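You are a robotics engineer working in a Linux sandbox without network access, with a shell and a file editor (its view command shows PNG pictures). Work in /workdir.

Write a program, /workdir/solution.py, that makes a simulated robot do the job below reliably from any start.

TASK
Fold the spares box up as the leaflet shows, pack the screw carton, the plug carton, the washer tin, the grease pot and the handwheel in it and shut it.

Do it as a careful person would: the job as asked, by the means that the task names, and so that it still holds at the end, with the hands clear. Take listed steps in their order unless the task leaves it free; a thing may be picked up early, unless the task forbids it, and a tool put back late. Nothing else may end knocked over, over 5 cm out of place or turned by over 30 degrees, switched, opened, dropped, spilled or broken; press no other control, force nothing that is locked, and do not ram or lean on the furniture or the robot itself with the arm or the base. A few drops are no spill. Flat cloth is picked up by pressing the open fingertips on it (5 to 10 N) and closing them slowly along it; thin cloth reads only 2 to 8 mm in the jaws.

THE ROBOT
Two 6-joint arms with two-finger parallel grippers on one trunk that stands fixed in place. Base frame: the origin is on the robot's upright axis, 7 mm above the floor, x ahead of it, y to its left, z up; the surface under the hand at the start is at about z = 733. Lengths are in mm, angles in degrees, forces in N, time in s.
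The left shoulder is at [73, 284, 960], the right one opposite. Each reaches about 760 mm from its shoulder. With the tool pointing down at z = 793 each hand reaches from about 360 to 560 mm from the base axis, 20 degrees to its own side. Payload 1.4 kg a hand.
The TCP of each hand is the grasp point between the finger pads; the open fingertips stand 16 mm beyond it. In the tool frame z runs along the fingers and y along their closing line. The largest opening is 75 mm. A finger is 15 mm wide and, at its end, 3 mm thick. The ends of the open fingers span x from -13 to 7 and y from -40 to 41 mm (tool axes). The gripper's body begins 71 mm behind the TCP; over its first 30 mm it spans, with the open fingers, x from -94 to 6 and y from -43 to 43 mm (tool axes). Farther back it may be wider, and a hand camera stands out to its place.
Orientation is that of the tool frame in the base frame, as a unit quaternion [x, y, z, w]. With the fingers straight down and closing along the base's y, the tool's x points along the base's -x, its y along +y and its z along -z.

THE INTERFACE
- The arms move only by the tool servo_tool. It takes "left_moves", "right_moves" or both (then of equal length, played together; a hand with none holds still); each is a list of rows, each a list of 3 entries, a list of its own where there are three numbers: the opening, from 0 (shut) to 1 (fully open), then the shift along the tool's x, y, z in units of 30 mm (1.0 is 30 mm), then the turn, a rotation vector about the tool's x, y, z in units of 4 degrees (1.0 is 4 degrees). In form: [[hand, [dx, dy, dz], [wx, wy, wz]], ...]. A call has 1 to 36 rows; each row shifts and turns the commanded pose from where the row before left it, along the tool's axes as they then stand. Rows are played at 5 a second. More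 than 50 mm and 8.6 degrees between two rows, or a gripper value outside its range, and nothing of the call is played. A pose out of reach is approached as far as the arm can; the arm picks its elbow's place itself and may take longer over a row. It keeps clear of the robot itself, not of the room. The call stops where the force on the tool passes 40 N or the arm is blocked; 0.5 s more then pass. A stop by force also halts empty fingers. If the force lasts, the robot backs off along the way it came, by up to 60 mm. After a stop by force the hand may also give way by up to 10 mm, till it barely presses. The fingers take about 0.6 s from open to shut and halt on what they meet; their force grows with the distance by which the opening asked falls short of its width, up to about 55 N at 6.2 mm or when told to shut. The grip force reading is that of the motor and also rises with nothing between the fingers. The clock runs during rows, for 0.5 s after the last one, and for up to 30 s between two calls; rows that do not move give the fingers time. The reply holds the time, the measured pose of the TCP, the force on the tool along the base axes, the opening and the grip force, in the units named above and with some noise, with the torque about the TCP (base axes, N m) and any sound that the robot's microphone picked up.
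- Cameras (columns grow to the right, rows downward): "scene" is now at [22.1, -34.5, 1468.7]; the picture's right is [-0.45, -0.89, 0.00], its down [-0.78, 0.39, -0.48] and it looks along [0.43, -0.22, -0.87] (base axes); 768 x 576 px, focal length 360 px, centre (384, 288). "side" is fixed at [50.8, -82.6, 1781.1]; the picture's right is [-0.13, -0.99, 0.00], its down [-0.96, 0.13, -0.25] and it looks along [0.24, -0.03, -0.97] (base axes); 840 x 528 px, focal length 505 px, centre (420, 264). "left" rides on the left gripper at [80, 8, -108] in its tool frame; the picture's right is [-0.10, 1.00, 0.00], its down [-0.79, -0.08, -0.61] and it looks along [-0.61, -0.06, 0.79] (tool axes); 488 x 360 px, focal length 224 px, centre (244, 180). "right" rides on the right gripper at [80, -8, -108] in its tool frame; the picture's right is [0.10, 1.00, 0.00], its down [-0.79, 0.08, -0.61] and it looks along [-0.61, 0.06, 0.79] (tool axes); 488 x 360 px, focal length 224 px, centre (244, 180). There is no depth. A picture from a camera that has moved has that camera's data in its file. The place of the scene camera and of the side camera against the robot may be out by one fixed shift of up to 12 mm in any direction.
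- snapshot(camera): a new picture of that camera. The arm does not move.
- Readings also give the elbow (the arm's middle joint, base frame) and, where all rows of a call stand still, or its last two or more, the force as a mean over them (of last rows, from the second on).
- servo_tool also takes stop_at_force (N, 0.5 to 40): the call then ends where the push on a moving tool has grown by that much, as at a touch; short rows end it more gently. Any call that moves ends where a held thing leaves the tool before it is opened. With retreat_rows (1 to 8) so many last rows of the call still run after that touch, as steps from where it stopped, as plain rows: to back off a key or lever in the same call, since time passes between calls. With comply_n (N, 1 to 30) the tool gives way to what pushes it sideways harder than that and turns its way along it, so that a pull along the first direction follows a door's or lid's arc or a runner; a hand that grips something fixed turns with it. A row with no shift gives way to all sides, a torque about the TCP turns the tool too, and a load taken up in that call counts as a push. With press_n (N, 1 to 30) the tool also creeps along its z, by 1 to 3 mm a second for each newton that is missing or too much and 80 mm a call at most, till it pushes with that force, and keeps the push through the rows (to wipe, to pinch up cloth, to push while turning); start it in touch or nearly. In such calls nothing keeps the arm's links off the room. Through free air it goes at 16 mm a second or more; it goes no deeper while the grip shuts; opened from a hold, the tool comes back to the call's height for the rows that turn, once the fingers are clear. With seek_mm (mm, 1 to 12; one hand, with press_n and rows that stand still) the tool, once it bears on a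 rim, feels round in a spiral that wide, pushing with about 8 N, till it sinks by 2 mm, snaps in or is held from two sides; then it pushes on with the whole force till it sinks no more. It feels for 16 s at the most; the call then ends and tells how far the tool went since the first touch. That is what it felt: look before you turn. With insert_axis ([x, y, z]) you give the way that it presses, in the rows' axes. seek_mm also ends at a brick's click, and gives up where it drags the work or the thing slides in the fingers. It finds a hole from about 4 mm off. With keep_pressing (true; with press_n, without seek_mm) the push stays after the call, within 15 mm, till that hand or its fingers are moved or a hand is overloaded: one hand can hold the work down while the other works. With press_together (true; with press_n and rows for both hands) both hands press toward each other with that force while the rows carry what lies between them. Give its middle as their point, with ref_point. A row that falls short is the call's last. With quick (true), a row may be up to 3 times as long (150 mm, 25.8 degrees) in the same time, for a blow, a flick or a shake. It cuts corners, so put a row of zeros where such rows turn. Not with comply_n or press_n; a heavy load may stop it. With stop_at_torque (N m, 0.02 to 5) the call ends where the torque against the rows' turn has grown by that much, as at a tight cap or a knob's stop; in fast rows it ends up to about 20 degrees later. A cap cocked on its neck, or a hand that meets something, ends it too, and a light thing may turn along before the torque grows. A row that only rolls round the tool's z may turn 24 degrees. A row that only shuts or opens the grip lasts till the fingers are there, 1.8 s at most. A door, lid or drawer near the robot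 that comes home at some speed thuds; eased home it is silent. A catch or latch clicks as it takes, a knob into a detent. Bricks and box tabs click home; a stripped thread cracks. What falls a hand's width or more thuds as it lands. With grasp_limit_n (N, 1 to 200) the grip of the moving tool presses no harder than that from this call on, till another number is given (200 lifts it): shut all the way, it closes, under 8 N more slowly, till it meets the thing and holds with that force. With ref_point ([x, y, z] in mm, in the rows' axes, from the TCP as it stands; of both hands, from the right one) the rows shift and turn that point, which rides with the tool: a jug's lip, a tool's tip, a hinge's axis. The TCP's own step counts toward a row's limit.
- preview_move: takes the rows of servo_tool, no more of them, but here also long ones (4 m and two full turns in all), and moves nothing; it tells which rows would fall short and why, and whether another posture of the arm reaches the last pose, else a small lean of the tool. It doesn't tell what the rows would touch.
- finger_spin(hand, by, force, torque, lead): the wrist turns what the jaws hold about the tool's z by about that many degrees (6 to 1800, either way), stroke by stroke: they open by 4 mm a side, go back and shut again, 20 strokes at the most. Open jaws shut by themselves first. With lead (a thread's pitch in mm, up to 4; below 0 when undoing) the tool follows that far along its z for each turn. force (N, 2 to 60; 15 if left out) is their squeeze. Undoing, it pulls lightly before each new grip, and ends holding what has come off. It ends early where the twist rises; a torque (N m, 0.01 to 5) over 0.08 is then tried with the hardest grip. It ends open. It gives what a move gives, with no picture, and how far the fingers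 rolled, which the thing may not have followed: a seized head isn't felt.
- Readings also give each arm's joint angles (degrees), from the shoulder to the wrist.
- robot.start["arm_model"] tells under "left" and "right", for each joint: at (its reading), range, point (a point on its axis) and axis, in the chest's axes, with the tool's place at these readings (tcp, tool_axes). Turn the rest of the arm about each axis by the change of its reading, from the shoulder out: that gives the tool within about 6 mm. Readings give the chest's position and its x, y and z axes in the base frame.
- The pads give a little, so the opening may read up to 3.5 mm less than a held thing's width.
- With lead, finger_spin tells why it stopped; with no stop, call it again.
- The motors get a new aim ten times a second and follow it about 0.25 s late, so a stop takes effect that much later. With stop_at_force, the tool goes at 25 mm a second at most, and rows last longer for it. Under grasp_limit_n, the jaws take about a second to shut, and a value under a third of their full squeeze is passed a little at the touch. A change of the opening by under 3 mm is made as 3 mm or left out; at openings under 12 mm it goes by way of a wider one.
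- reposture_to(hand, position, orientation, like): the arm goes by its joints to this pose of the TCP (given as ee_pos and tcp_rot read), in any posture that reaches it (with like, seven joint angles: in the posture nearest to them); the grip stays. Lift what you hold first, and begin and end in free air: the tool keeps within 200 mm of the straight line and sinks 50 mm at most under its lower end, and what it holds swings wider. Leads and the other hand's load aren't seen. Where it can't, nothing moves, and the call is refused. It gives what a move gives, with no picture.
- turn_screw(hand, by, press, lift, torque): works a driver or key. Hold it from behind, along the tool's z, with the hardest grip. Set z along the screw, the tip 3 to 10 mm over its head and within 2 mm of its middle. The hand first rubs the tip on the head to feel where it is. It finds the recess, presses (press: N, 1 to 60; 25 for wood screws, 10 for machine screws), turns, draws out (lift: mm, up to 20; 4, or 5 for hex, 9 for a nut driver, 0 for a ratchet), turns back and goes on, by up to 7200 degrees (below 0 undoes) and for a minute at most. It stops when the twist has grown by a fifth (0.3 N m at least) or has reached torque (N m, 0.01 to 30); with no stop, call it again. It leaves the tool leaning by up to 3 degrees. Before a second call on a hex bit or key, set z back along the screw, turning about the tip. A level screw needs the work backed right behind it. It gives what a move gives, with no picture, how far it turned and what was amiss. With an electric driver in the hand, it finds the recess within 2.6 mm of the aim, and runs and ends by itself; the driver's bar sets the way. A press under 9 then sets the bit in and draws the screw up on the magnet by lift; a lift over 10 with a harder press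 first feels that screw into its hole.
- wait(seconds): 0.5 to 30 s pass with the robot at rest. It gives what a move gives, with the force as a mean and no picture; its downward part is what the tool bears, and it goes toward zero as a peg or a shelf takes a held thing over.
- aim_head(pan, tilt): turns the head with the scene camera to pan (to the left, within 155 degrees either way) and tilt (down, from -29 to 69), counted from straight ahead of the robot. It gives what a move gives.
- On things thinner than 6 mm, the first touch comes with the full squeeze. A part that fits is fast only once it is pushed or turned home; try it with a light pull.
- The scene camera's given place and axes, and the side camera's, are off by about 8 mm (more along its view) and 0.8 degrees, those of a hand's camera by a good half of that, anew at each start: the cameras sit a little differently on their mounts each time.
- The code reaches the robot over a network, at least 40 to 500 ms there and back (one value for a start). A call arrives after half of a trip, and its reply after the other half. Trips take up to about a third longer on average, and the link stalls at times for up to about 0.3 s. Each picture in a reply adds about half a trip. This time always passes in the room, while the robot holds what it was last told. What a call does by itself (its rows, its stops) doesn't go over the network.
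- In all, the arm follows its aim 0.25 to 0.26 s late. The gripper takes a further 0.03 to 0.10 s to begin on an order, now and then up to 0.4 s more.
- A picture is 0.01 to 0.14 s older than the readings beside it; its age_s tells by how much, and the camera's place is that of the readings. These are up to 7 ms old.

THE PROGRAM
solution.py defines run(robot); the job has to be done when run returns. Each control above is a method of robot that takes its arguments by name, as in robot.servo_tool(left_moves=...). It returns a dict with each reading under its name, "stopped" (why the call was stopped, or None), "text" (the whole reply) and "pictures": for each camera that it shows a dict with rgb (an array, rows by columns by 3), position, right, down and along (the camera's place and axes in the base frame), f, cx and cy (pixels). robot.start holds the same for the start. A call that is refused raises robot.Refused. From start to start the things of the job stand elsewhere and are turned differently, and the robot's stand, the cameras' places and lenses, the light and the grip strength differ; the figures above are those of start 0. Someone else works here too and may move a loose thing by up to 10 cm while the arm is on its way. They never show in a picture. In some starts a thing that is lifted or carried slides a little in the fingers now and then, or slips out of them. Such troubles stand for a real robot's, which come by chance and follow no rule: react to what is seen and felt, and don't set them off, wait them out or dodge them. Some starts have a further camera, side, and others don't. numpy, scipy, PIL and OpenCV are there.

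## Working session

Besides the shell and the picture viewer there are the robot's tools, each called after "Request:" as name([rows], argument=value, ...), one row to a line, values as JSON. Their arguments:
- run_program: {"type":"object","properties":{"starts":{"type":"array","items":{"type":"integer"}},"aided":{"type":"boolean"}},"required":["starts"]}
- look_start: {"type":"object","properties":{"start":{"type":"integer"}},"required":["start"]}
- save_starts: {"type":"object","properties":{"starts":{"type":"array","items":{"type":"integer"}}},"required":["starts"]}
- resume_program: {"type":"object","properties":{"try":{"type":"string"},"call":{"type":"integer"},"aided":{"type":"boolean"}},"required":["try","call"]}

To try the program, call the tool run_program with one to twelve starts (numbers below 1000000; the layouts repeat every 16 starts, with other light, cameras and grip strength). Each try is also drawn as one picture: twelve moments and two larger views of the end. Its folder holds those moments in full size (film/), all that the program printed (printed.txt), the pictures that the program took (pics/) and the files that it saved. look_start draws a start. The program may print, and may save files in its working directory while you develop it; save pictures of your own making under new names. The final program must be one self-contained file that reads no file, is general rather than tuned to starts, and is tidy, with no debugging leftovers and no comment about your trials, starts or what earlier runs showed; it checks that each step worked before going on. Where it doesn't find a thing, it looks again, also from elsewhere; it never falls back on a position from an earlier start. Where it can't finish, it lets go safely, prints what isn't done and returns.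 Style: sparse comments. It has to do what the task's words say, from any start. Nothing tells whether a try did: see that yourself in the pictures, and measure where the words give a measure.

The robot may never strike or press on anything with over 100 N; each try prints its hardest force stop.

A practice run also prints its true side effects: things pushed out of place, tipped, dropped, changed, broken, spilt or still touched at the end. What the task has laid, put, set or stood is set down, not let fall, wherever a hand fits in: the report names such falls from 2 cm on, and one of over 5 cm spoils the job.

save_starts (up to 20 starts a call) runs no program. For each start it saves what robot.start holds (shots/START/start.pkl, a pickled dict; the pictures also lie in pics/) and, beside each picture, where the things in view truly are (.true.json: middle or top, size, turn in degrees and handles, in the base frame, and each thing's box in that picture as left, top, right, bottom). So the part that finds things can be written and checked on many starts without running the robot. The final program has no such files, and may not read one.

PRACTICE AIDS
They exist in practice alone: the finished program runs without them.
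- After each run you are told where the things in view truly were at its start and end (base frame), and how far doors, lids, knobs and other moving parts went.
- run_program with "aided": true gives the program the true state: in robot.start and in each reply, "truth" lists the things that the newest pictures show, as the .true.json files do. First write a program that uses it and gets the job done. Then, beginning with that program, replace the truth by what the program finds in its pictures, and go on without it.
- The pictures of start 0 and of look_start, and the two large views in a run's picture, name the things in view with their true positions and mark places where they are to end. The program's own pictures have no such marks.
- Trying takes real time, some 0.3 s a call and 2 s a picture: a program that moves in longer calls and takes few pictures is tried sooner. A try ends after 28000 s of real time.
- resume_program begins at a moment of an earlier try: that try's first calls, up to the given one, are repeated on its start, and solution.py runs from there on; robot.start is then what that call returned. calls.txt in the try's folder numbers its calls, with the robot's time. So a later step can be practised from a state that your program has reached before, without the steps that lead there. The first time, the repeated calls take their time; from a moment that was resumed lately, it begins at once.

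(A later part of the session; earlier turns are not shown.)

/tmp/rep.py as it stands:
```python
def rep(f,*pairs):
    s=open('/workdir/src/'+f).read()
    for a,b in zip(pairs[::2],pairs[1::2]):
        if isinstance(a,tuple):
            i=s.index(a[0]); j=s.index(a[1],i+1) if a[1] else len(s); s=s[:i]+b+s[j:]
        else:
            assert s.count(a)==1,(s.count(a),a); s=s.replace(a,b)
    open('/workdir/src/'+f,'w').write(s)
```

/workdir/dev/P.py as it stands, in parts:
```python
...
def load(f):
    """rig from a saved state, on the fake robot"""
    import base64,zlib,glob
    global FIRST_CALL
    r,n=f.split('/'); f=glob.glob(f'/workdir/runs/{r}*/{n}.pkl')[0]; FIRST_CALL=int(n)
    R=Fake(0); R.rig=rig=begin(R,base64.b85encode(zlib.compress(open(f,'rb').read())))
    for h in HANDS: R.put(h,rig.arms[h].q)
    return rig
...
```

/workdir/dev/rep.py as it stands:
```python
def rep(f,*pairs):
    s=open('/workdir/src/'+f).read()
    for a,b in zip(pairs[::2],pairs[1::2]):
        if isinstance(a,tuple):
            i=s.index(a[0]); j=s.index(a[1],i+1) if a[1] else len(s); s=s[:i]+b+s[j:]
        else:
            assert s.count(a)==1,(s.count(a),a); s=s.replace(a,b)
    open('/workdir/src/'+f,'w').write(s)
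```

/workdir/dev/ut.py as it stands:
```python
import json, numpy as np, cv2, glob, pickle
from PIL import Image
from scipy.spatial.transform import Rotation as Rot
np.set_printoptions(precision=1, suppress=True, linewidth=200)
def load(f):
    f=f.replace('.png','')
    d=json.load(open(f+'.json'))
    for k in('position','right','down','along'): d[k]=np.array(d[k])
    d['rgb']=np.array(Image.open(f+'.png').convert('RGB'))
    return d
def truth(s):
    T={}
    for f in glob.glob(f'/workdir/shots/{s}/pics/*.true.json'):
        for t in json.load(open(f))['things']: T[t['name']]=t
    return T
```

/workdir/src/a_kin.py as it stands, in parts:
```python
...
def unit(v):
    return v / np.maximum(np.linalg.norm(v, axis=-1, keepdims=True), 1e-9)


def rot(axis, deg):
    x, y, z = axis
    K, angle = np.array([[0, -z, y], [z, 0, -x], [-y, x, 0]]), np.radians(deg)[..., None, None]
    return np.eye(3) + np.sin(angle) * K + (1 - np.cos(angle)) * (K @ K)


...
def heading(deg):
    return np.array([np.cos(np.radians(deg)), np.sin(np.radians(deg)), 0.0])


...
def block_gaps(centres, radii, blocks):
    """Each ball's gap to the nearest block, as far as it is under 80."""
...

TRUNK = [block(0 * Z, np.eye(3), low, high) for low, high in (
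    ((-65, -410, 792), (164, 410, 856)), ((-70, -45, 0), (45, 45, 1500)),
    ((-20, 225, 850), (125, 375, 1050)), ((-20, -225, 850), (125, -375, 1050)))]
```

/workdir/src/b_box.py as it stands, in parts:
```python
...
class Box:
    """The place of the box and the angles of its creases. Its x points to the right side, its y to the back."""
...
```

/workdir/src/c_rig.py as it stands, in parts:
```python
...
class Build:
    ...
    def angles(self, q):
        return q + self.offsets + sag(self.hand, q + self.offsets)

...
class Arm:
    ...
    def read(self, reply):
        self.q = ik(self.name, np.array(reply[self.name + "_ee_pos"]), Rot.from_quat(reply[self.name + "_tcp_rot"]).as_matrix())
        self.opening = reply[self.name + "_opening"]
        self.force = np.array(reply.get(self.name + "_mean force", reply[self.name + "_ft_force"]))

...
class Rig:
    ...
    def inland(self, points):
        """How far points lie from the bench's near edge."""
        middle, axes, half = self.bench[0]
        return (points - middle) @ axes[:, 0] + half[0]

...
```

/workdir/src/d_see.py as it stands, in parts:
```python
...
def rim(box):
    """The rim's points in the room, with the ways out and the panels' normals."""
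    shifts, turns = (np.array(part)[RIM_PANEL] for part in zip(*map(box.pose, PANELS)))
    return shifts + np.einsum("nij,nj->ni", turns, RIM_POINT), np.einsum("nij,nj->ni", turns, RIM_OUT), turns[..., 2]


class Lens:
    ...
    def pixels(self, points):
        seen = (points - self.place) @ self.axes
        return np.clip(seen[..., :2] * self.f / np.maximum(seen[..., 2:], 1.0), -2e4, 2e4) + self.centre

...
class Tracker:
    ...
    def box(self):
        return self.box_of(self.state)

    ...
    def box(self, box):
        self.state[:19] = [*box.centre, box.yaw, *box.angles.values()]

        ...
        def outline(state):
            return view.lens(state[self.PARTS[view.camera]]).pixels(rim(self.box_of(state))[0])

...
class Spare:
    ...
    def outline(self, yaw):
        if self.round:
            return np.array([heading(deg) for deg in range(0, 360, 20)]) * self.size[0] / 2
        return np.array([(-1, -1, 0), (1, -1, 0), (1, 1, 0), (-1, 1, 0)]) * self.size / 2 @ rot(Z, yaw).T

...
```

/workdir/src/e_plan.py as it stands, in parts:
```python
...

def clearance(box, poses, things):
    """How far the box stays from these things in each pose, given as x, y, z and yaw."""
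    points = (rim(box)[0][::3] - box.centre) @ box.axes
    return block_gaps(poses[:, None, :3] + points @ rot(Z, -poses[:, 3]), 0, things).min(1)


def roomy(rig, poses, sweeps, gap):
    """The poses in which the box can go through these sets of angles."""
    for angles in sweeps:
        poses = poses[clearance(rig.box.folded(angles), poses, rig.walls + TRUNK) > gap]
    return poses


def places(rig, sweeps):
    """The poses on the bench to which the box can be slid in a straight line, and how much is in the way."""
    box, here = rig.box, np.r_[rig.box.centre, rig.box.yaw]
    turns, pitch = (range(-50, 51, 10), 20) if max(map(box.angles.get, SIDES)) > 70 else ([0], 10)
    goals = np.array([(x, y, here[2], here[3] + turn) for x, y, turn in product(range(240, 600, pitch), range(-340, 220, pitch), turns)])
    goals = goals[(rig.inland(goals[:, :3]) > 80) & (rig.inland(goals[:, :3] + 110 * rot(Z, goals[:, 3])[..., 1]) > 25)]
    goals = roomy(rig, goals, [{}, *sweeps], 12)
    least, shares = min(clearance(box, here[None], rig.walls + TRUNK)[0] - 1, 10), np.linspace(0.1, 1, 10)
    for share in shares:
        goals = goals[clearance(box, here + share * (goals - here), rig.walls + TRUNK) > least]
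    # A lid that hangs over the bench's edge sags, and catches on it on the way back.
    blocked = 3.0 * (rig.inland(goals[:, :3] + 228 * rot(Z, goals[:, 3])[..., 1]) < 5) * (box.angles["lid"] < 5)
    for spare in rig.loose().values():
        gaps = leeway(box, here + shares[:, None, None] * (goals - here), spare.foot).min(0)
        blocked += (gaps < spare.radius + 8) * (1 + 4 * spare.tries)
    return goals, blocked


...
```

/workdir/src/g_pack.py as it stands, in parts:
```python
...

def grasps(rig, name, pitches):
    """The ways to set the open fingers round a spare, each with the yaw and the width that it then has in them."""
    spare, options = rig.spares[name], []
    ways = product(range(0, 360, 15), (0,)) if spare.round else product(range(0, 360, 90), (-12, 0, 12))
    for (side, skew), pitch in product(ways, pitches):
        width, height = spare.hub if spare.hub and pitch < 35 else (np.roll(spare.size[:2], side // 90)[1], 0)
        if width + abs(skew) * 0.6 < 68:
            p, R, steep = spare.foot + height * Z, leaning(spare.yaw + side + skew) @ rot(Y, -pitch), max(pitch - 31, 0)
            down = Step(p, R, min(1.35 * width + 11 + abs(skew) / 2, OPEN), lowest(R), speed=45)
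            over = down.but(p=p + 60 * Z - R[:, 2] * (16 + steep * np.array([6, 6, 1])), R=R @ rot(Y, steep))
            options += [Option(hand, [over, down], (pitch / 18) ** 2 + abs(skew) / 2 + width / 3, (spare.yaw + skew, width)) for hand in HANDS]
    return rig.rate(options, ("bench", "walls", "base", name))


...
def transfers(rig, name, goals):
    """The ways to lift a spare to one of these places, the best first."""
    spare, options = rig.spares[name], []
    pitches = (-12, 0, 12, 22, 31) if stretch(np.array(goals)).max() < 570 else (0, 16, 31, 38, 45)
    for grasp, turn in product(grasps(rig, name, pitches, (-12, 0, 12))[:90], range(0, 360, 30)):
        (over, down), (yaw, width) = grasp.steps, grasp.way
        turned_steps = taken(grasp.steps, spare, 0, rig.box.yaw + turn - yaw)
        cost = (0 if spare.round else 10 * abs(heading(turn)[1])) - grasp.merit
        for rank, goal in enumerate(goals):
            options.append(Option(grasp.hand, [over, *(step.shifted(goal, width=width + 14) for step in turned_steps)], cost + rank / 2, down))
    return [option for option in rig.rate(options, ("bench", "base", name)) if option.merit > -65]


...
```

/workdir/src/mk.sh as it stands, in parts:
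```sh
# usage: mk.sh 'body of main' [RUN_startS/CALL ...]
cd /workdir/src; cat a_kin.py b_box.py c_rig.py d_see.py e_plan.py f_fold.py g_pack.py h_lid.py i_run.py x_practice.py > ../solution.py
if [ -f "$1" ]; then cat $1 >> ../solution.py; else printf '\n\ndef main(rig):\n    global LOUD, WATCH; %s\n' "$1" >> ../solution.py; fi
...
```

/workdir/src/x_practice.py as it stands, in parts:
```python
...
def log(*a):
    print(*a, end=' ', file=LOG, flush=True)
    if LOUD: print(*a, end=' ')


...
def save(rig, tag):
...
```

Request:
resume_program(try="145_start43", call=507, aided=true)

```text
start 43: the program ran to its end; ended at 1131 s after 51 calls; force stops 0; side effects: none; picture: runs/150_start43/film.png
truly, at the start (base frame, mm): spares box middle [342.0, 38.0, 733.0], turned 48.0 degrees; screw carton middle [701.0, -262.0, 743.0], turned 152.0 degrees; spares box inside top [341.0, 39.0, 735.0], turned 48.0 degrees; plug carton middle [606.0, -92.0, 743.0], turned 147.0 degrees; washer tin middle [629.0, -209.0, 742.0], turned 35.0 degrees; grease pot middle [529.0, -179.0, 744.0], turned -19.0 degrees; handwheel middle [480.0, -241.0, 744.0], turned 17.0 degrees; spares box left front ear middle [345.0, -135.0, 733.0], turned to -0.0 degrees (shut 90.0, open 0.0); spares box back wall middle [256.0, 116.0, 733.0], turned to -0.0 degrees (shut 90.0, open 0.0); spares box left back ear middle [172.0, 22.0, 733.0], turned to 0.0 degrees (shut 90.0, open 0.0); spares box left side middle [258.0, -56.0, 733.0], turned to 0.0 degrees (shut 90.0, open 0.0); spares box inner wall middle [469.0, -77.0, 733.0], turned to 0.0 degrees (shut 90.0, open 0.0); spares box wall top middle [449.0, -59.0, 733.0], turned to -0.0 degrees (shut 90.0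, open 0.0); spares box front wall middle [428.0, -40.0, 733.0], turned to -0.0 degrees (shut 90.0, open 0.0); spares box lid middle [173.0, 190.0, 733.0], turned to 0.0 degrees (shut 90.0, open 0.0); spares box right back ear middle [341.0, 209.0, 733.0], turned to 0.0 degrees (shut 90.0, open 0.0)
truly, at the end (base frame, mm): spares box middle [349.0, -13.0, 733.0], turned 45.0 degrees; screw carton middle [701.0, -262.0, 743.0], turned 152.0 degrees; spares box inside top [348.0, -12.0, 735.0], turned 45.0 degrees; plug carton middle [606.0, -92.0, 743.0], turned 147.0 degrees; washer tin middle [629.0, -209.0, 742.0], turned 35.0 degrees; grease pot middle [529.0, -179.0, 744.0], turned -19.0 degrees; handwheel middle [480.0, -241.0, 744.0], turned 17.0 degrees; spares box right lid wing middle [267.0, 231.0, 733.0], turned to 0.1 degrees (shut 90.0, open 0.0); leaflet middle [485.0, 258.0, 879.0], turned -45.0 degrees; spares box lid flap middle [112.0, 222.0, 733.0], turned to 0.0 degrees (shut 90.0, open 0.0); spares box lid middle [188.0, 147.0, 733.0], turned to 0.0 degrees (shut 90.0, open 0.0); spares box left front ear middle [361.0, -127.0, 758.0], turned to 89.0 degrees (shut 90.0, open 0.0); spares box right back ear middle [340.0, 102.0, 759.0], turned to 90.3 degrees (shut 90.0, open 0.0); spares box left side middle [278.0, -85.0, 758.0], turned to 90.6 degrees (shut 90.0, open 0.0); spares box back wall middle [266.0, 68.0, 733.0], turned to -0.0 degrees (shut 90.0, open 0.0); spares box inner wall middle [453.0, -116.0, 782.0], turned to 3.5 degrees (shut 90.0, open 0.0)
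truly, parts that move: spares box left front ear turns from 90 (shut) to 0 (open) degrees: -0 at the start, -0 to 89 on the way, 89 at the end; spares box back wall turns from 90 (shut) to 0 (open) degrees: -0 at the start, -0 to -0 on the way, -0 at the end; spares box left back ear turns from 90 (shut) to 0 (open) degrees: 0 at the start, 0 to 90.1 on the way, 90.1 at the end; spares box left side turns from 90 (shut) to 0 (open) degrees: 0 at the start, 0 to 90.7 on the way, 90.6 at the end; spares box inner wall turns from 90 (shut) to 0 (open) degrees: 0 at the start, 0 to 9 on the way, 3.5 at the end; spares box wall top turns from 90 (shut) to 0 (open) degrees: -0 at the start, -0.2 to 55.3 on the way, 46.6 at the end; spares box front wall turns from 90 (shut) to 0 (open) degrees: -0 at the start, -0 to 72.5 on the way, 23.2 at the end; spares box lid turns from 90 (shut) to 0 (open) degrees: 0 at the start, 0 to 0 on the way, 0 at the end
plan-35 r (-20, 1, 9) -0,50 
 [3.8, 1.8, 1.4] off [5. 4. 4.] P [-0.  8.  1.] [348.0, -13.0] 
 [8.7, 6.1, 5.4] off [ 5.  5. -2.] P [-0.  8.  2.] [348.0, -13.0] 
 [12.3, 9.2, 8.2] off [ 5.  5. -3.] P [-0.  8.  2.] [348.0, -13.0] 
 [15.2, 10.1, 8.9] off [ 5.  5. -0.] P [-0.  7.  1.] [348.0, -13.0] 
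 [20.2, 10.2, 9.0] off [5. 5. 1.] P [-0.  5.  0.] [348.0, -13.0] 
 [25.9, 10.2, 9.0] off [4. 4. 1.] P [-0.  4.  0.] [348.0, -13.0] 
 [32.7, 10.2, 9.0] off [ 4.  4. -1.] P [-0.  4.  0.] [348.0, -13.0] 
 [37.9, 10.2, 9.0] off [4. 4. 0.] P [-0.  4.  0.] [348.0, -13.0] 
 [45.5, 10.2, 9.0] off [ 4.  4. -3.] P [-0.  4.  0.] [348.0, -13.0] 
 [50.2, 10.0, 9.0] off [ 4.  4. -1.] P [-0.  3. -0.] [348.0, -13.0] 
 [65.4, 8.7, 7.7] off [-1.  3.  4.] P [-0.  2. -1.] [348.0, -13.0] 
 [72.5, 5.4, 4.3] off [-2.  0. -2.] P [-0.  3. -0.] [348.0, -13.0] peak79,-0N g 23/27/27,47/30/31,4/18/18
```

View /workdir/v/a.png

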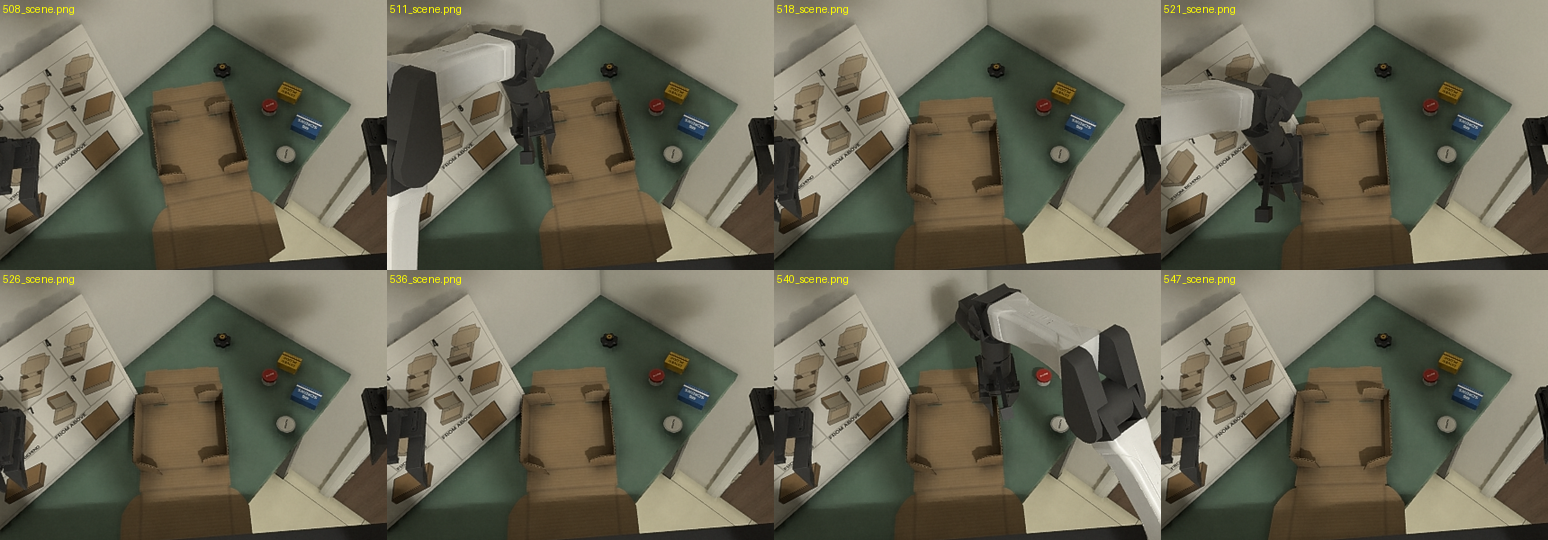

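```bash
cd /workdir/dev; python3 - <<'E'
from P import *
import glob
for s in ('145_start41/467','145_start41/495'):
    rig=load(s); b=rig.box; print(b.centre,round(b.yaw),{n:rig.inland(b.outline(n)).round() for n in ('lid','lid flap','left lid wing')}, b.outline('lid flap')[:,:2].round().tolist())
# all slides that begin with overhang
for f in sorted(glob.glob('/workdir/runs/1[34]*_start*/log.txt')):
    r=f.split('/')[-2]
    for m in re.finditer(r'<\w+@(\d+)> +(?:\| [a-z ]+)?place \S+ (\S+) ([^\n<]*?)slid . (\d+)',open(f).read()):
        if 'aside' in m[3] or 'FAILED' in m[3]: continue
        try: S=pickle.load(open(f'/workdir/runs/{r}/{m[1]}.pkl','rb'))[0]
        except Exception: continue
        b=Box(S['box']['centre'],S['box']['yaw'],S['box']['angles']); mm,A,h=S['bench'][0]; inl=lambda n:(b.outline(n)-mm)@A[:,0]+h[0]
        if b.angles['lid flap']<5 and (int(m[4])>25 or min(inl('lid flap').max(),inl('left lid wing').max(),inl('inner wall').max())<10):
            print(r,m[1],'err',m[4],b.centre[:2].round(),round(b.yaw),'->',m[2],'flap',inl('lid flap').max().round(),'wing',inl('left lid wing').max().round(),'lid',inl('lid').mean().round(),'iw',inl('inner wall').max().round())
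E
```

```text
[484.1  21.1 741.8] 97 {'lid': array([182.,  47., -74.,  61.]), 'lid flap': array([ 44.,   4., -97., -72.]), 'left lid wing': array([ 57.,  41.,  24.,   8.,  -7., -86., -70.])} [[161.0, 74.0], [120.0, 57.0], [140.0, -102.0], [183.0, -109.0]]
[437.7  59.8 741.8] 90 {'lid': array([199.,  78., -61.,  60.]), 'lid flap': array([ 75.,  37., -78., -58.]), 'left lid wing': array([ 56.,  39.,  22.,   6.,  -7., -78., -57.])} [[123.0, 153.0], [81.0, 141.0], [81.0, -19.0], [123.0, -31.0]]
133_start0 51 err 31 [366. -35.] -4 -> 390,60,-4 flap 274.0 wing 86.0 lid 178.0 iw 258.0
133_start0 352 err 2 [359.  17.] 37 -> 340,160,77 flap 33.0 wing -8.0 lid 16.0 iw 355.0
133_start0 405 err 6 [338. 158.] 78 -> 360,180,88 flap -159.0 wing -26.0 lid -89.0 iw 341.0
133_start0 459 err 5 [357. 186.] 86 -> 320,200,36 flap -158.0 wing 2.0 lid -75.0 iw 350.0
133_start0 511 err 2 [319. 195.] 38 -> 360,40,28 flap -12.0 wing -52.0 lid -29.0 iw 311.0
133_start10 49 err 32 [289. 169.] 46 -> 290,70,45 flap 297.0 wing 109.0 lid 205.0 iw 303.0
133_start14 445 err 6 [483. -77.] 80 -> 320,60,30 flap 25.0 wing -8.0 lid 12.0 iw 359.0
133_start5 145 err 5 [343. 206.] 80 -> 360,180,50 flap 62.0 wing 6.0 lid 38.0 iw 360.0
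133_start5 564 err 6 [327. 164.] 78 -> 320,160,28 flap 31.0 wing -33.0 lid 2.0 iw 290.0
133_start5 820 err 15 [368.  96.] 58 -> 580,-60,48 flap 124.0 wing -18.0 lid 56.0 iw 225.0
133_start7 49 err 42 [337. 209.] 43 -> 310,110,43 flap 312.0 wing 123.0 lid 214.0 iw 285.0
133_start7 745 err 6 [314. 104.] 63 -> 580,60,63 flap 106.0 wing -28.0 lid 42.0 iw 223.0
140_start14 459 err 3 [342.  40.] 48 -> 320,60,18 flap 166.0 wing 6.0 lid 88.0 iw 250.0
144_start18 131 err 2 [374. 170.] 39 -> 360,140,39 flap 63.0 wing 2.0 lid 36.0 iw 352.0
144_start18 407 err 1 [321. 126.] 53 -> 440,160,13 flap -63.0 wing -65.0 lid -61.0 iw 315.0
144_start18 513 err 3 [331. 201.] 24 -> 380,160,4 flap 111.0 wing -14.0 lid 51.0 iw 277.0
144_start19 292 err 4 [372. 139.] 79 -> 340,120,69 flap 41.0 wing 2.0 lid 25.0 iw 366.0
144_start19 346 err 6 [341. 116.] 70 -> 400,140,61 flap 48.0 wing -27.0 lid 14.0 iw 313.0
144_start19 493 err 6 [319. 161.] 72 -> 320,160,32 flap 54.0 wing -17.0 lid 22.0 iw 305.0
144_start19 806 err 11 [341.  42.] 53 -> 580,-20,43 flap 99.0 wing -44.0 lid 30.0 iw 199.0
144_start26 49 err 44 [296. 168.] 46 -> 290,60,46 flap 302.0 wing 113.0 lid 209.0 iw 304.0
145_start32 662 err 9 [342.  84.] 55 -> 580,-60,45 flap 134.0 wing -19.0 lid 60.0 iw 216.0
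145_start33 49 err 27 [340. 159.] 40 -> 280,110,40 flap 279.0 wing 91.0 lid 185.0 iw 273.0
145_start37 124 err 4 [344. 202.] 80 -> 360,180,70 flap 63.0 wing 6.0 lid 38.0 iw 358.0
145_start37 469 err 4 [344. 164.] 72 -> 320,140,22 flap 83.0 wing -11.0 lid 39.0 iw 295.0
145_start39 559 err 7 [322. 143.] 73 -> 320,140,33 flap 78.0 wing -14.0 lid 35.0 iw 289.0
145_start39 742 err 10 [323.  85.] 55 -> 580,80,65 flap 142.0 wing -20.0 lid 63.0 iw 205.0
145_start41 467 err 113 [484.  21.] 97 -> 320,60,47 flap 44.0 wing 57.0 lid 54.0 iw 441.0
145_start41 495 err 162 [438.  60.] 90 -> 320,60,40 flap 75.0 wing 56.0 lid 69.0 iw 430.0
145_start42 49 err 32 [299. 169.] 46 -> 300,80,45 flap 298.0 wing 110.0 lid 206.0 iw 303.0
145_start46 366 err 2 [344.  30.] 55 -> 420,100,45 flap 120.0 wing -16.0 lid 55.0 iw 262.0
```

```bash
cd /workdir/dev; ls ../runs/145_start41/film; python3 -c "
from PIL import Image
im=Image.open('/workdir/runs/149_start43/film.png'); print(im.size); w,h=im.size; im.crop((0,int(h*0.55),w,h)).save('/workdir/v/a.png')"
```

```text
00_0s.png
01_1571s.png
02_2148s.png
03_2411s.png
04_2561s.png
05_2778s.png
06_2932s.png
07_2974s.png
08_3020s.png
09_3061s.png
10_3102s.png
11_3137s.png
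(1280, 1000)
```

View /workdir/v/a.png

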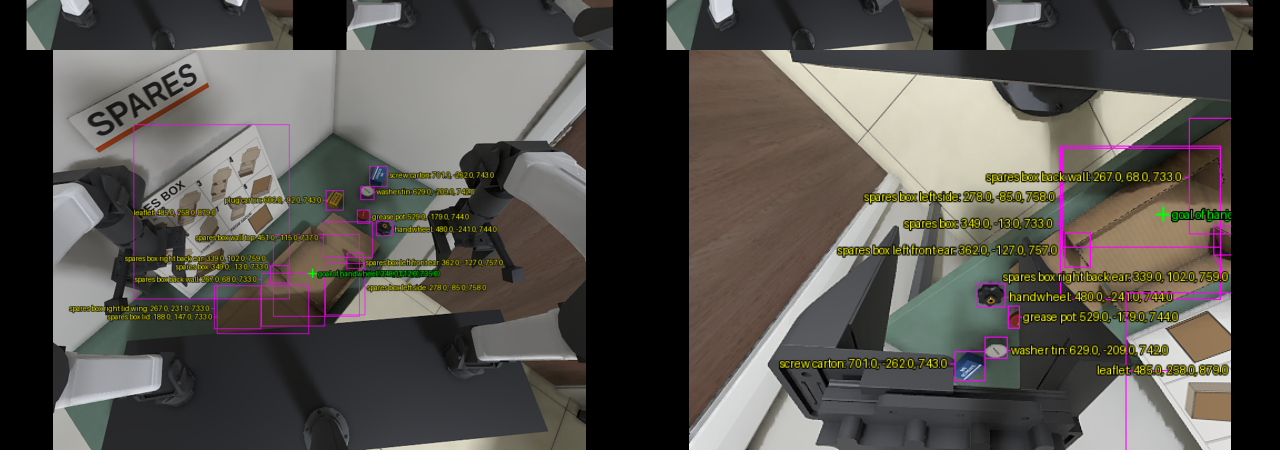

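```bash
cd /workdir/dev; python3 - <<'E'
from P import *
import glob,json
C=[]
for f in glob.glob('/workdir/runs/14[345]_start*/pics/*_[lr]*t.json'):
    if 'true' in f: continue
    j=json.load(open(f)); p=np.array(j['position']); A=np.transpose([j[k] for k in ('right','down','along')]); L=Lens(p,A,j['f'],np.array([j['cx'],j['cy']]))
    u=L.pixels(np.array([0,0,650.]))
    if 30<u[0]<458 and 15<u[1]<330:
        zc=p[2]+(810-p[2])*p[0]/max(p[0]-164,1); C.append((zc,f,L))
C.sort(key=lambda c:-c[0]); ims=[]; seen=[]
for z,f,L in C:
    if any(np.linalg.norm(L.place-s)<70 for s in seen): continue
    seen.append(L.place); im=cv2.imread(f); im=np.uint8(255*(im/255)**0.6)
    for zz in (740,500):
        cv2.polylines(im,[np.int32(L.pixels(np.array([80*heading(a)+zz*Z for a in range(0,360,15)])))],True,(0,0,255))
    ims.append(im[::-1,::-1]); print(round(z),f[14:],L.place)
    if len(ims)==6: break
cv2.imwrite('/workdir/v/a.png',np.vstack([np.hstack(ims[:3]),np.hstack(ims[3:6])]))
E
```

```text
Traceback (most recent call last):
  File "<stdin>", line 13, in <module>
TypeError: unsupported operand type(s) for /: 'NoneType' and 'int'
```

View /workdir/v/a.png

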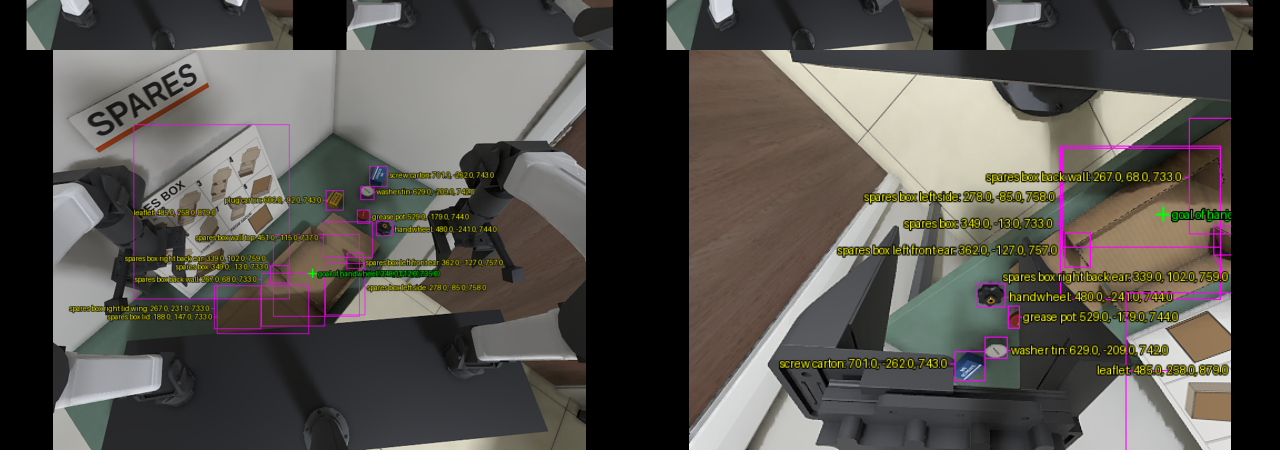

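```bash
cd /workdir/dev; python3 - <<'E'
from P import *
import glob,json
C=[]
for f in glob.glob('/workdir/runs/14[345]_start*/pics/*_[lr]*t.json'):
    if 'true' in f: continue
    j=json.load(open(f)); p=np.array(j['position']); A=np.transpose([j[k] for k in ('right','down','along')]); L=Lens(p,A,j['f'],np.array([j['cx'],j['cy']]))
    u=L.pixels(np.array([0,0,650.]))
    if 30<u[0]<458 and 15<u[1]<330:
        zc=p[2]+(810-p[2])*p[0]/max(p[0]-164,1); C.append((zc,f,L))
C.sort(key=lambda c:-c[0]); ims=[]; seen=[]
for z,f,L in C:
    if any(np.linalg.norm(L.place-s)<70 for s in seen): continue
    seen.append(L.place); im=cv2.imread(f[:-4]+'png'); im=np.uint8(255*(im/255)**0.6)
    cv2.polylines(im,[np.int32(L.pixels(np.array([(80,80,740),(80,-80,740),(0,-80,740),(0,80,740)])))],True,(0,0,255))
    ims.append(im); print(round(z),f[14:],L.place)
    if len(ims)==3: break
cv2.imwrite('/workdir/v/a.png',np.hstack(ims))
E
```

```text
813 144_start19/pics/960_right.json [406.3 -47.9 805.9]
810 145_start43/pics/1239_right.json [ 377.5 -194.3  810.2]
786 144_start20/pics/1054_right.json [632.5 -90.1 879.9]
```

View /workdir/v/a.png

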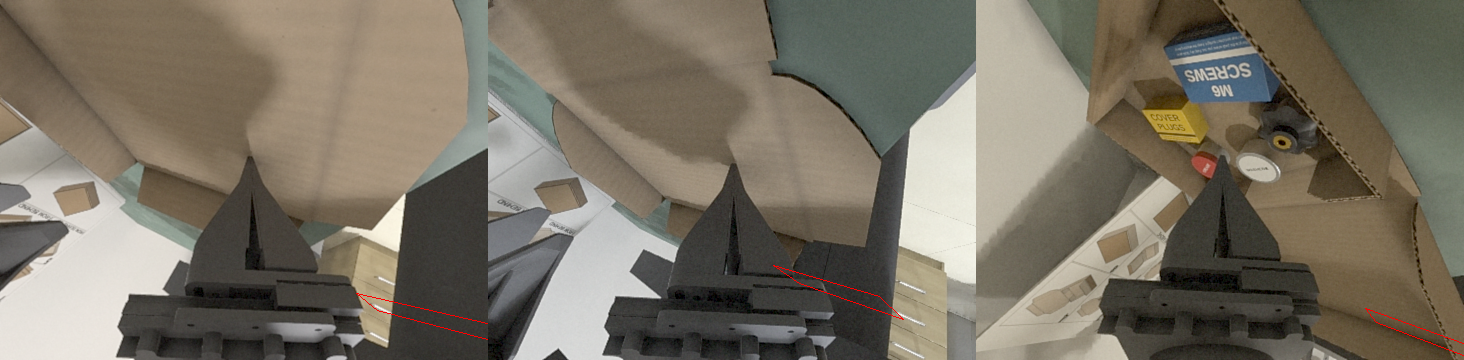

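```bash
cd /workdir/dev; python3 - <<'E'
from P import *
import json
for f,px in (('144_start19/pics/960_right.json',[(402,220),(394,320)]),('145_start43/pics/1239_right.json',[(417,170),(406,320)])):
    j=json.load(open('/workdir/runs/'+f)); p=np.array(j['position']); A=np.transpose([j[k] for k in ('right','down','along')])
    for u in px:
        d=A@np.r_[(np.array(u)-(j['cx'],j['cy']))/j['f'],1]; d=unit(d*(1,1,0)); n=np.cross(d,Z); print(n*np.sign(n@p),abs(n@p))
E
python3 - <<'E'
from P import *
import glob
# nearest approaches of the card to the column in saved states
R=[]
for f in glob.glob('/workdir/runs/14[345]_start*/[0-9]*.pkl'):
    S=pickle.load(open(f,'rb'))[0]; b=Box(S['box']['centre'],S['box']['yaw'],S['box']['angles']); P=rim(b)[0]; k=np.hypot(P[:,0],P[:,1]).argmin(); R.append((round(np.hypot(*P[k,:2])),f.split('/')[-2],*P[k,:2].round().tolist()))
seen=set()
for r in sorted(R):
    if r[1] not in seen and r[0]<125: seen.add(r[1]); print(r,end=' ')
E
```

```text
[ 0.2  1.  -0. ] 49.74778190853212
[ 0.3  1.  -0. ] 57.2179407161867
[-0.3 -0.9  0. ] 53.2637408110378
[-0.3 -0.9  0. ] 66.37134939438549
(81, '145_start41', 81.0, -1.0) (82, '144_start19', 54.0, 61.0) (82, '144_start20', 31.0, 77.0) (82, '145_start43', 62.0, 53.0) (84, '144_start25', 47.0, 69.0) (84, '145_start46', 48.0, 69.0) (85, '144_start23', 84.0, 13.0) (85, '145_start45', 61.0, 59.0) (86, '144_start29', 43.0, 74.0) (89, '144_start17', 33.0, 83.0) (90, '145_start42', 47.0, 77.0) (91, '145_start39', 24.0, 87.0) (96, '145_start47', 64.0, 72.0) (100, '144_start24', 54.0, 84.0) (100, '145_start33', 82.0, 58.0) (104, '145_start37', 33.0, 99.0) (106, '145_start40', 56.0, 90.0) (107, '144_start28', 73.0, 79.0) (109, '144_start26', 95.0, 55.0) 
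```

```bash
cd /workdir/dev; python3 - <<'E'
from rep import rep
rep('a_kin.py',"TRUNK = [block","COLUMN = 80.0\nTRUNK = [block")
rep('e_plan.py',
("def clearance(","def roomy("),
'''def clearance(box, poses, walls):
    """How far the box stays from the walls and the robot in each pose, given as x, y, z and yaw."""
    points = poses[:, None, :3] + (rim(box)[0][::3] - box.centre) @ box.axes @ rot(Z, -poses[:, 3])
    return np.minimum(block_gaps(points, 0, walls + TRUNK), np.hypot(points[..., 0], points[..., 1]) - COLUMN).min(1)


''',
"poses, rig.walls + TRUNK)","poses, rig.walls)","here[None], rig.walls + TRUNK)","here[None], rig.walls)","here), rig.walls + TRUNK)","here), rig.walls)")
E
for f in ../runs/1[34]*_start*/log.txt; do x=$(sed -n '/#5/,$p' $f | grep -oE "[lr][bf]e([0-7][0-9]|8[0-3])/[0-9]+" | sort -u | tr '\n' ' '); [ -n "$x" ] && echo $f $x; done; cat dall.sh; time sh dall.sh 0 1 2 3 4 5 6 7 8 9 10 11 12 13 14 15 2>&1 | cut -c1-700
```

```text
../runs/130_start3/log.txt rfe78/99
../runs/133_start0/log.txt rbe82/78 rbe83/80
../runs/133_start1/log.txt rbe81/85
../runs/133_start10/log.txt rbe78/73 rbe78/74 rbe82/74 rbe82/75
../runs/133_start11/log.txt lfe79/90 rbe80/82 rfe63/90
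../runs/133_start14/log.txt lbe81/77 lfe81/90 lfe82/90 rbe82/79 rfe75/90 rfe78/88 rfe78/90
../runs/133_start15/log.txt rbe81/77 rbe81/78
../runs/133_start4/log.txt rbe78/77
../runs/133_start5/log.txt rbe81/75 rbe81/76 rbe81/77 rfe83/78
../runs/133_start6/log.txt lbe62/80 lbe63/80 rbe81/80
../runs/133_start7/log.txt lbe81/77 rbe78/77
../runs/145_start41/log.txt lbe69/87 lbe74/87 rbe69/88 rbe78/88 rbe79/88
cd /workdir/dev; export OMP_NUM_THREADS=1 OPENBLAS_NUM_THREADS=1
echo "$@" | tr ' ' '\n' | xargs -P2 -I{} sh -c 'python3 dry.py {} > /tmp/dry{}.txt 2>&1'
for n in "$@"; do sed -E 's/peak[0-9]+,-?[0-9]N //g; s/\([-0-9, ]+\) //g; s/slid . 0 0 //g; s/slid . 0 /hop/g; s/7[45]\.[0-9] //g; s/#[0-9]+ //; s/^[0-9]+s //; s/place [-0-9inf]+->[-0-9]+ />/; s/plan(-[0-9]+) (.) +[-0-9,]* /\1\2 /g; s/FAILED the hands cannot get at the box//; s/(screw|plug|washer|grease) //g; s/\[.*\]//' /tmp/dry$n.txt | tr '\n' ' ' | cut -c1-520; echo; done
== 0 rs >350,210,-4 -45l  ls >400,180,-34 -24l  lfe >440,100,-14 -25l  rfe -42r  lbe -24l  rbe >360,160,-14 -25l  wt -26r  wt -25r -4l -4l -25r W 9 9 9 9 9 9 9 9 9 9 9 9 9 9 9 9 9  p | carton >400,-20,-4 -27r Traceback (most recent call last):   File "/workdir/dev/dry.py", line 7, in <module>     for k in range(a,b): P.keep(rig,n,k); _,f,*args=P.JOB; f(rig,*args)                                                                 ~^^^^^^^^^^^   File "/workdir/src/g_pack.py", line 174, in pack_all     deliver(rig, name,

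== 1 rs >290,120,40 -37l  ls >340,180,50 -39r  lfe -18r  rfe >340,160,40 -24l  lbe >420,-100,10 aside carton 10 Traceback (most recent call last):   File "/workdir/dev/dry.py", line 7, in <module>     for k in range(a,b): P.keep(rig,n,k); _,f,*args=P.JOB; f(rig,*args)                                                                 ~^^^^^^^^^^^   File "/workdir/src/f_fold.py", line 283, in fold     action(rig, names)     ~~~~~~^^^^^^^^^^^^^^^   File "/workdir/src/f_fold.py", line 155, in turn_in     with working(rig

== 2 ls -33r  rs >360,140,39 -49l  lfe -25r  rfe -42l  lbe >420,140,9 -30l  rbe >360,200,29 -30l  wt >300,160,19 -24r  wt -27r -4l -24l -27r W 9 9 9 9 9 9 9 9 9 9 9 9 9 9 9 9 9  p | pot >320,80,-21 -36r Traceback (most recent call last):   File "/workdir/dev/dry.py", line 7, in <module>     for k in range(a,b): P.keep(rig,n,k); _,f,*args=P.JOB; f(rig,*args)                                                                 ~^^^^^^^^^^^   File "/workdir/src/g_pack.py", line 174, in pack_all     deliver(rig, name, vacan

== 3 ls >350,120,67 aside carton 11 Traceback (most recent call last):   File "/workdir/dev/dry.py", line 7, in <module>     for k in range(a,b): P.keep(rig,n,k); _,f,*args=P.JOB; f(rig,*args)                                                                 ~^^^^^^^^^^^   File "/workdir/src/f_fold.py", line 300, in fold_sides     fold(rig, turn_up, 84, name)     ~~~~^^^^^^^^^^^^^^^^^^^^^^^^   File "/workdir/src/f_fold.py", line 283, in fold     action(rig, names)     ~~~~~~^^^^^^^^^^^^^^^   File "/workdir/src/f_fold

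== 4 rs -37l  ls >320,140,70 -39r  lfe -20r  rfe >340,120,50 aside carton 14 Traceback (most recent call last):   File "/workdir/dev/dry.py", line 7, in <module>     for k in range(a,b): P.keep(rig,n,k); _,f,*args=P.JOB; f(rig,*args)                                                                 ~^^^^^^^^^^^   File "/workdir/src/f_fold.py", line 283, in fold     action(rig, names)     ~~~~~~^^^^^^^^^^^^^^^   File "/workdir/src/f_fold.py", line 155, in turn_in     with working(rig, ways) as (hand, way):          ~~

== 5 rs -25l  ls >400,180,70 -68r  lfe >340,180,30 -18r  rfe -23l  lbe >440,140,50 aside handwheel 8 Traceback (most recent call last):   File "/workdir/dev/dry.py", line 7, in <module>     for k in range(a,b): P.keep(rig,n,k); _,f,*args=P.JOB; f(rig,*args)                                                                 ~^^^^^^^^^^^   File "/workdir/src/f_fold.py", line 283, in fold     action(rig, names)     ~~~~~~^^^^^^^^^^^^^^^   File "/workdir/src/f_fold.py", line 155, in turn_in     with working(rig, ways) as 

== 6 rs -22l  ls >360,80,61 -28r  lfe -21r  rfe -40l  lbe >420,100,51 -40r  rbe >340,60,51 -35l  wt >340,40,31 -29r  wt -33r -4l -5l -33r W 9 9 9 9 9 9 9 9 9 9 9 9 9 9 9 9 9  p | carton >380,0,31 -27r Traceback (most recent call last):   File "/workdir/dev/dry.py", line 7, in <module>     for k in range(a,b): P.keep(rig,n,k); _,f,*args=P.JOB; f(rig,*args)                                                                 ~^^^^^^^^^^^   File "/workdir/src/g_pack.py", line 174, in pack_all     deliver(rig, name, vacanci

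== 7 ls >360,170,42 -31r  rs >340,120,52 -33l  lfe -19r  rfe -23l  lbe >440,140,82 aside carton 3 Traceback (most recent call last):   File "/workdir/dev/dry.py", line 7, in <module>     for k in range(a,b): P.keep(rig,n,k); _,f,*args=P.JOB; f(rig,*args)                                                                 ~^^^^^^^^^^^   File "/workdir/src/f_fold.py", line 283, in fold     action(rig, names)     ~~~~~~^^^^^^^^^^^^^^^   File "/workdir/src/f_fold.py", line 155, in turn_in     with working(rig, ways) as (ha

== 8 ls >380,100,49 aside carton 18 Traceback (most recent call last):   File "/workdir/dev/dry.py", line 7, in <module>     for k in range(a,b): P.keep(rig,n,k); _,f,*args=P.JOB; f(rig,*args)                                                                 ~^^^^^^^^^^^   File "/workdir/src/f_fold.py", line 300, in fold_sides     fold(rig, turn_up, 84, name)     ~~~~^^^^^^^^^^^^^^^^^^^^^^^^   File "/workdir/src/f_fold.py", line 283, in fold     action(rig, names)     ~~~~~~^^^^^^^^^^^^^^^   File "/workdir/src/f_fold

== 9 ls >360,60,56 aside carton 23 Traceback (most recent call last):   File "/workdir/dev/dry.py", line 7, in <module>     for k in range(a,b): P.keep(rig,n,k); _,f,*args=P.JOB; f(rig,*args)                                                                 ~^^^^^^^^^^^   File "/workdir/src/f_fold.py", line 300, in fold_sides     fold(rig, turn_up, 84, name)     ~~~~^^^^^^^^^^^^^^^^^^^^^^^^   File "/workdir/src/f_fold.py", line 283, in fold     action(rig, names)     ~~~~~~^^^^^^^^^^^^^^^   File "/workdir/src/f_fold.

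== 10 rs >300,70,45 -26l  ls >340,100,55 -39r  lfe -20r  rfe -36l  lbe >420,60,65 aside tin 14 Traceback (most recent call last):   File "/workdir/dev/dry.py", line 7, in <module>     for k in range(a,b): P.keep(rig,n,k); _,f,*args=P.JOB; f(rig,*args)                                                                 ~^^^^^^^^^^^   File "/workdir/src/f_fold.py", line 283, in fold     action(rig, names)     ~~~~~~^^^^^^^^^^^^^^^   File "/workdir/src/f_fold.py", line 155, in turn_in     with working(rig, ways) as (hand,

== 11 rs -29l  ls >400,40,58 -28r  lfe -20r  rfe >340,60,38 -27l  lbe >400,40,58 -52r  rbe -34l  wt >320,-20,28 -24r  wt -22r -4l -8l -22r W 9 9 9 9 9 9 9 9 9 9 9 9 9 9 9 9 9  p | handwheel -33r Traceback (most recent call last):   File "/workdir/dev/dry.py", line 7, in <module>     for k in range(a,b): P.keep(rig,n,k); _,f,*args=P.JOB; f(rig,*args)                                                                 ~^^^^^^^^^^^   File "/workdir/src/g_pack.py", line 174, in pack_all     deliver(rig, name, vacancies(rig

== 12 rs -28l  ls >360,40,54 -31r  lfe -19r  rfe -39l  lbe >420,40,44 -40r  rbe >340,-20,44 -36l  wt -27r  wt -20r -4l -5l -20r W 9 9 9 9 9 9 9 9 9 9 9 9 9 9 9 9 9  p | carton -33r Traceback (most recent call last):   File "/workdir/dev/dry.py", line 7, in <module>     for k in range(a,b): P.keep(rig,n,k); _,f,*args=P.JOB; f(rig,*args)                                                                 ~^^^^^^^^^^^   File "/workdir/src/g_pack.py", line 174, in pack_all     deliver(rig, name, vacancies(rig, name))     ~

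== 13 ls >360,80,55 -48r  rs >340,60,45 aside carton 13 Traceback (most recent call last):   File "/workdir/dev/dry.py", line 7, in <module>     for k in range(a,b): P.keep(rig,n,k); _,f,*args=P.JOB; f(rig,*args)                                                                 ~^^^^^^^^^^^   File "/workdir/src/f_fold.py", line 300, in fold_sides     fold(rig, turn_up, 84, name)     ~~~~^^^^^^^^^^^^^^^^^^^^^^^^   File "/workdir/src/f_fold.py", line 283, in fold     action(rig, names)     ~~~~~~^^^^^^^^^^^^^^^   File 

== 14 rs -37l  ls >420,100,50 -33r  lfe -18r  rfe >320,120,30 -23l  lbe >420,100,40 -42r  rbe >340,20,50 -34l  wt >360,60,30 -27r  wt -26r -4l -4l -26r W 9 9 9 9 9 9 9 9 9 9 9 9 9 9 9 9 9  p | pot -41r Traceback (most recent call last):   File "/workdir/dev/dry.py", line 7, in <module>     for k in range(a,b): P.keep(rig,n,k); _,f,*args=P.JOB; f(rig,*args)                                                                 ~^^^^^^^^^^^   File "/workdir/src/g_pack.py", line 174, in pack_all     deliver(rig, name, vacanc

== 15 rs -34l  ls >320,140,69 -39r  lfe -20r  rfe >340,160,49 -43l  lbe >480,60,59 aside carton 29 Traceback (most recent call last):   File "/workdir/dev/dry.py", line 7, in <module>     for k in range(a,b): P.keep(rig,n,k); _,f,*args=P.JOB; f(rig,*args)                                                                 ~^^^^^^^^^^^   File "/workdir/src/f_fold.py", line 283, in fold     action(rig, names)     ~~~~~~^^^^^^^^^^^^^^^   File "/workdir/src/f_fold.py", line 155, in turn_in     with working(rig, ways) as (h

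real	4m32.971s
user	8m36.273s
sys	0m5.042s
```

```bash
cd /workdir/dev; tail -2 /tmp/dry15.txt; python3 - <<'E'
from rep import rep
rep('g_pack.py',"grasps(rig, name, pitches, (-12, 0, 12))","grasps(rig, name, pitches)")
E
(sh dall.sh 0 1 2 3 4 5 6 7 8 9 10 11 12 13 14 15 > /tmp/dall.txt 2>&1 &) ; cat dry.py; python3 -m pyflakes --version
```

```text
                               ~~~~~~^^^^^^^^^^^^^^^^^^^^^^^^^^^^^^^^^^
TypeError: grasps() takes 3 positional arguments but 4 were given
import P,sys
P.blind()
a,b=int(P.os.environ.get("FROM",0)),int(P.os.environ.get("TO",14))
for n in map(int,sys.argv[1:]):
    rig=P.at(n,a) if a else P.scene(n); print(f'== {n}',end='')
    try:
        for k in range(a,b): P.keep(rig,n,k); _,f,*args=P.JOB[k+1]; f(rig,*args)
        P.keep(rig,n,b)
    except P.Failed as e: print('ERR',e)
python3.13: No module named pyflakes
```

```bash
sleep 420; cat /tmp/dall.txt | sed -E 's/W( 9)+//; s/  +/ /g' | cut -c1-520
```

```text
(no output)
```

```bash
while pgrep -f dry.py >/dev/null && [ $SECONDS -lt 560 ]; do sleep 5; done; cat /tmp/dall.txt | sed -E 's/W( 9)+//; s/  +/ /g' | cut -c1-520
```

```text
(no output)
```

```bash
pgrep -af dry.py | head; ls -la --time-style=full-iso /tmp/dry*.txt | awk '{print $7,$9}' | cut -c1-8,19- | sort | tr '\n' ' '; cat /tmp/dall.txt | sed -E 's/W( 9)+//; s/  +/ /g' | cut -c1-520
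```

```text
14223 xargs -P2 -I{} sh -c python3 dry.py {} > /tmp/dry{}.txt 2>&1
14266 sh -c python3 dry.py 8 > /tmp/dry8.txt 2>&1
14269 sh -c python3 dry.py 9 > /tmp/dry9.txt 2>&1
02:19:17 /tmp/dry10.txt 02:19:35 /tmp/dry11.txt 02:19:50 /tmp/dry12.txt 02:19:57 /tmp/dry13.txt 02:20:30 /tmp/dry14.txt 02:20:50 /tmp/dry15.txt 02:22:35 /tmp/dry0.txt 02:22:46 /tmp/dry1.txt 02:23:59 /tmp/dry2.txt 02:24:14 /tmp/dry3.txt 02:25:34 /tmp/dry5.txt 02:25:55 /tmp/dry4.txt 02:27:18 /tmp/dry7.txt 02:27:18 /tmp/dry8.txt 02:27:20 /tmp/dry6.txt 02:27:20 /tmp/dry9.txt 
```

```bash
cat > /workdir/src/final.py <<'E'
"""Builds /workdir/solution.py without the practice logging."""
import ast, builtins, re, sys
src = ''.join(open(f'/workdir/src/{f}.py').read() for f in ('a_kin', 'b_box', 'c_rig', 'd_see', 'e_plan', 'f_fold', 'g_pack', 'h_lid', 'i_run'))
drop = set()
for n in ast.walk(ast.parse(src)):
    if isinstance(n, ast.Expr) and isinstance(n.value, ast.Call) and isinstance(n.value.func, ast.Name) and re.match(r'log(_|$)|save$', n.value.func.id):
        drop |= set(range(n.lineno - 1, n.end_lineno))
out = ''.join(l for k, l in enumerate(src.splitlines(True)) if k not in drop)
tree = ast.parse(out)
loaded = {n.id for n in ast.walk(tree) if isinstance(n, ast.Name) and isinstance(n.ctx, ast.Load)}
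attrs = {n.attr for n in ast.walk(tree) if isinstance(n, ast.Attribute) and isinstance(n.ctx, ast.Load)}
stored = {n.id for n in ast.walk(tree) if isinstance(n, ast.Name) and isinstance(n.ctx, ast.Store)}
stored |= {n.name for n in ast.walk(tree) if isinstance(n, (ast.FunctionDef, ast.ClassDef, ast.ExceptHandler))} | {n.arg for n in ast.walk(tree) if isinstance(n, ast.arg)}
stored |= {n.asname or n.name for n in ast.walk(tree) if isinstance(n, ast.alias)}
print('undefined', loaded - stored - set(dir(builtins)), 'unused', stored - loaded - attrs - {None, '_', '__init__', 'run'},
      {n.attr for n in ast.walk(tree) if isinstance(n, ast.Attribute) and isinstance(n.ctx, ast.Store)} - attrs)
for f in ast.walk(tree):
    if isinstance(f, ast.FunctionDef):
        un = {n.id for n in ast.walk(f) if isinstance(n, ast.Name) and isinstance(n.ctx, ast.Store)} | {a.arg for a in f.args.args}
        un -= {n.id for n in ast.walk(f) if isinstance(n, ast.Name) and isinstance(n.ctx, ast.Load)} | {'_', 'self'}
        if un: print('unused in', f.name, un)
print(len(out.splitlines()), 'lines; longest', max(map(len, out.splitlines())))
open(sys.argv[1] if sys.argv[1:] else '/workdir/solution.py', 'w').write(out)
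E
python3 /workdir/src/final.py /tmp/sol.py; sleep 330; cat /tmp/dall.txt | sed -E 's/W( 9)+//; s/  +/ /g' | cut -c1-520
```

```text
undefined set() unused {'bearing'} {'force'}
unused in shut_lid {'name'}
unused in scores {'turn', 'top', 'lens'}
2100 lines; longest 152
```

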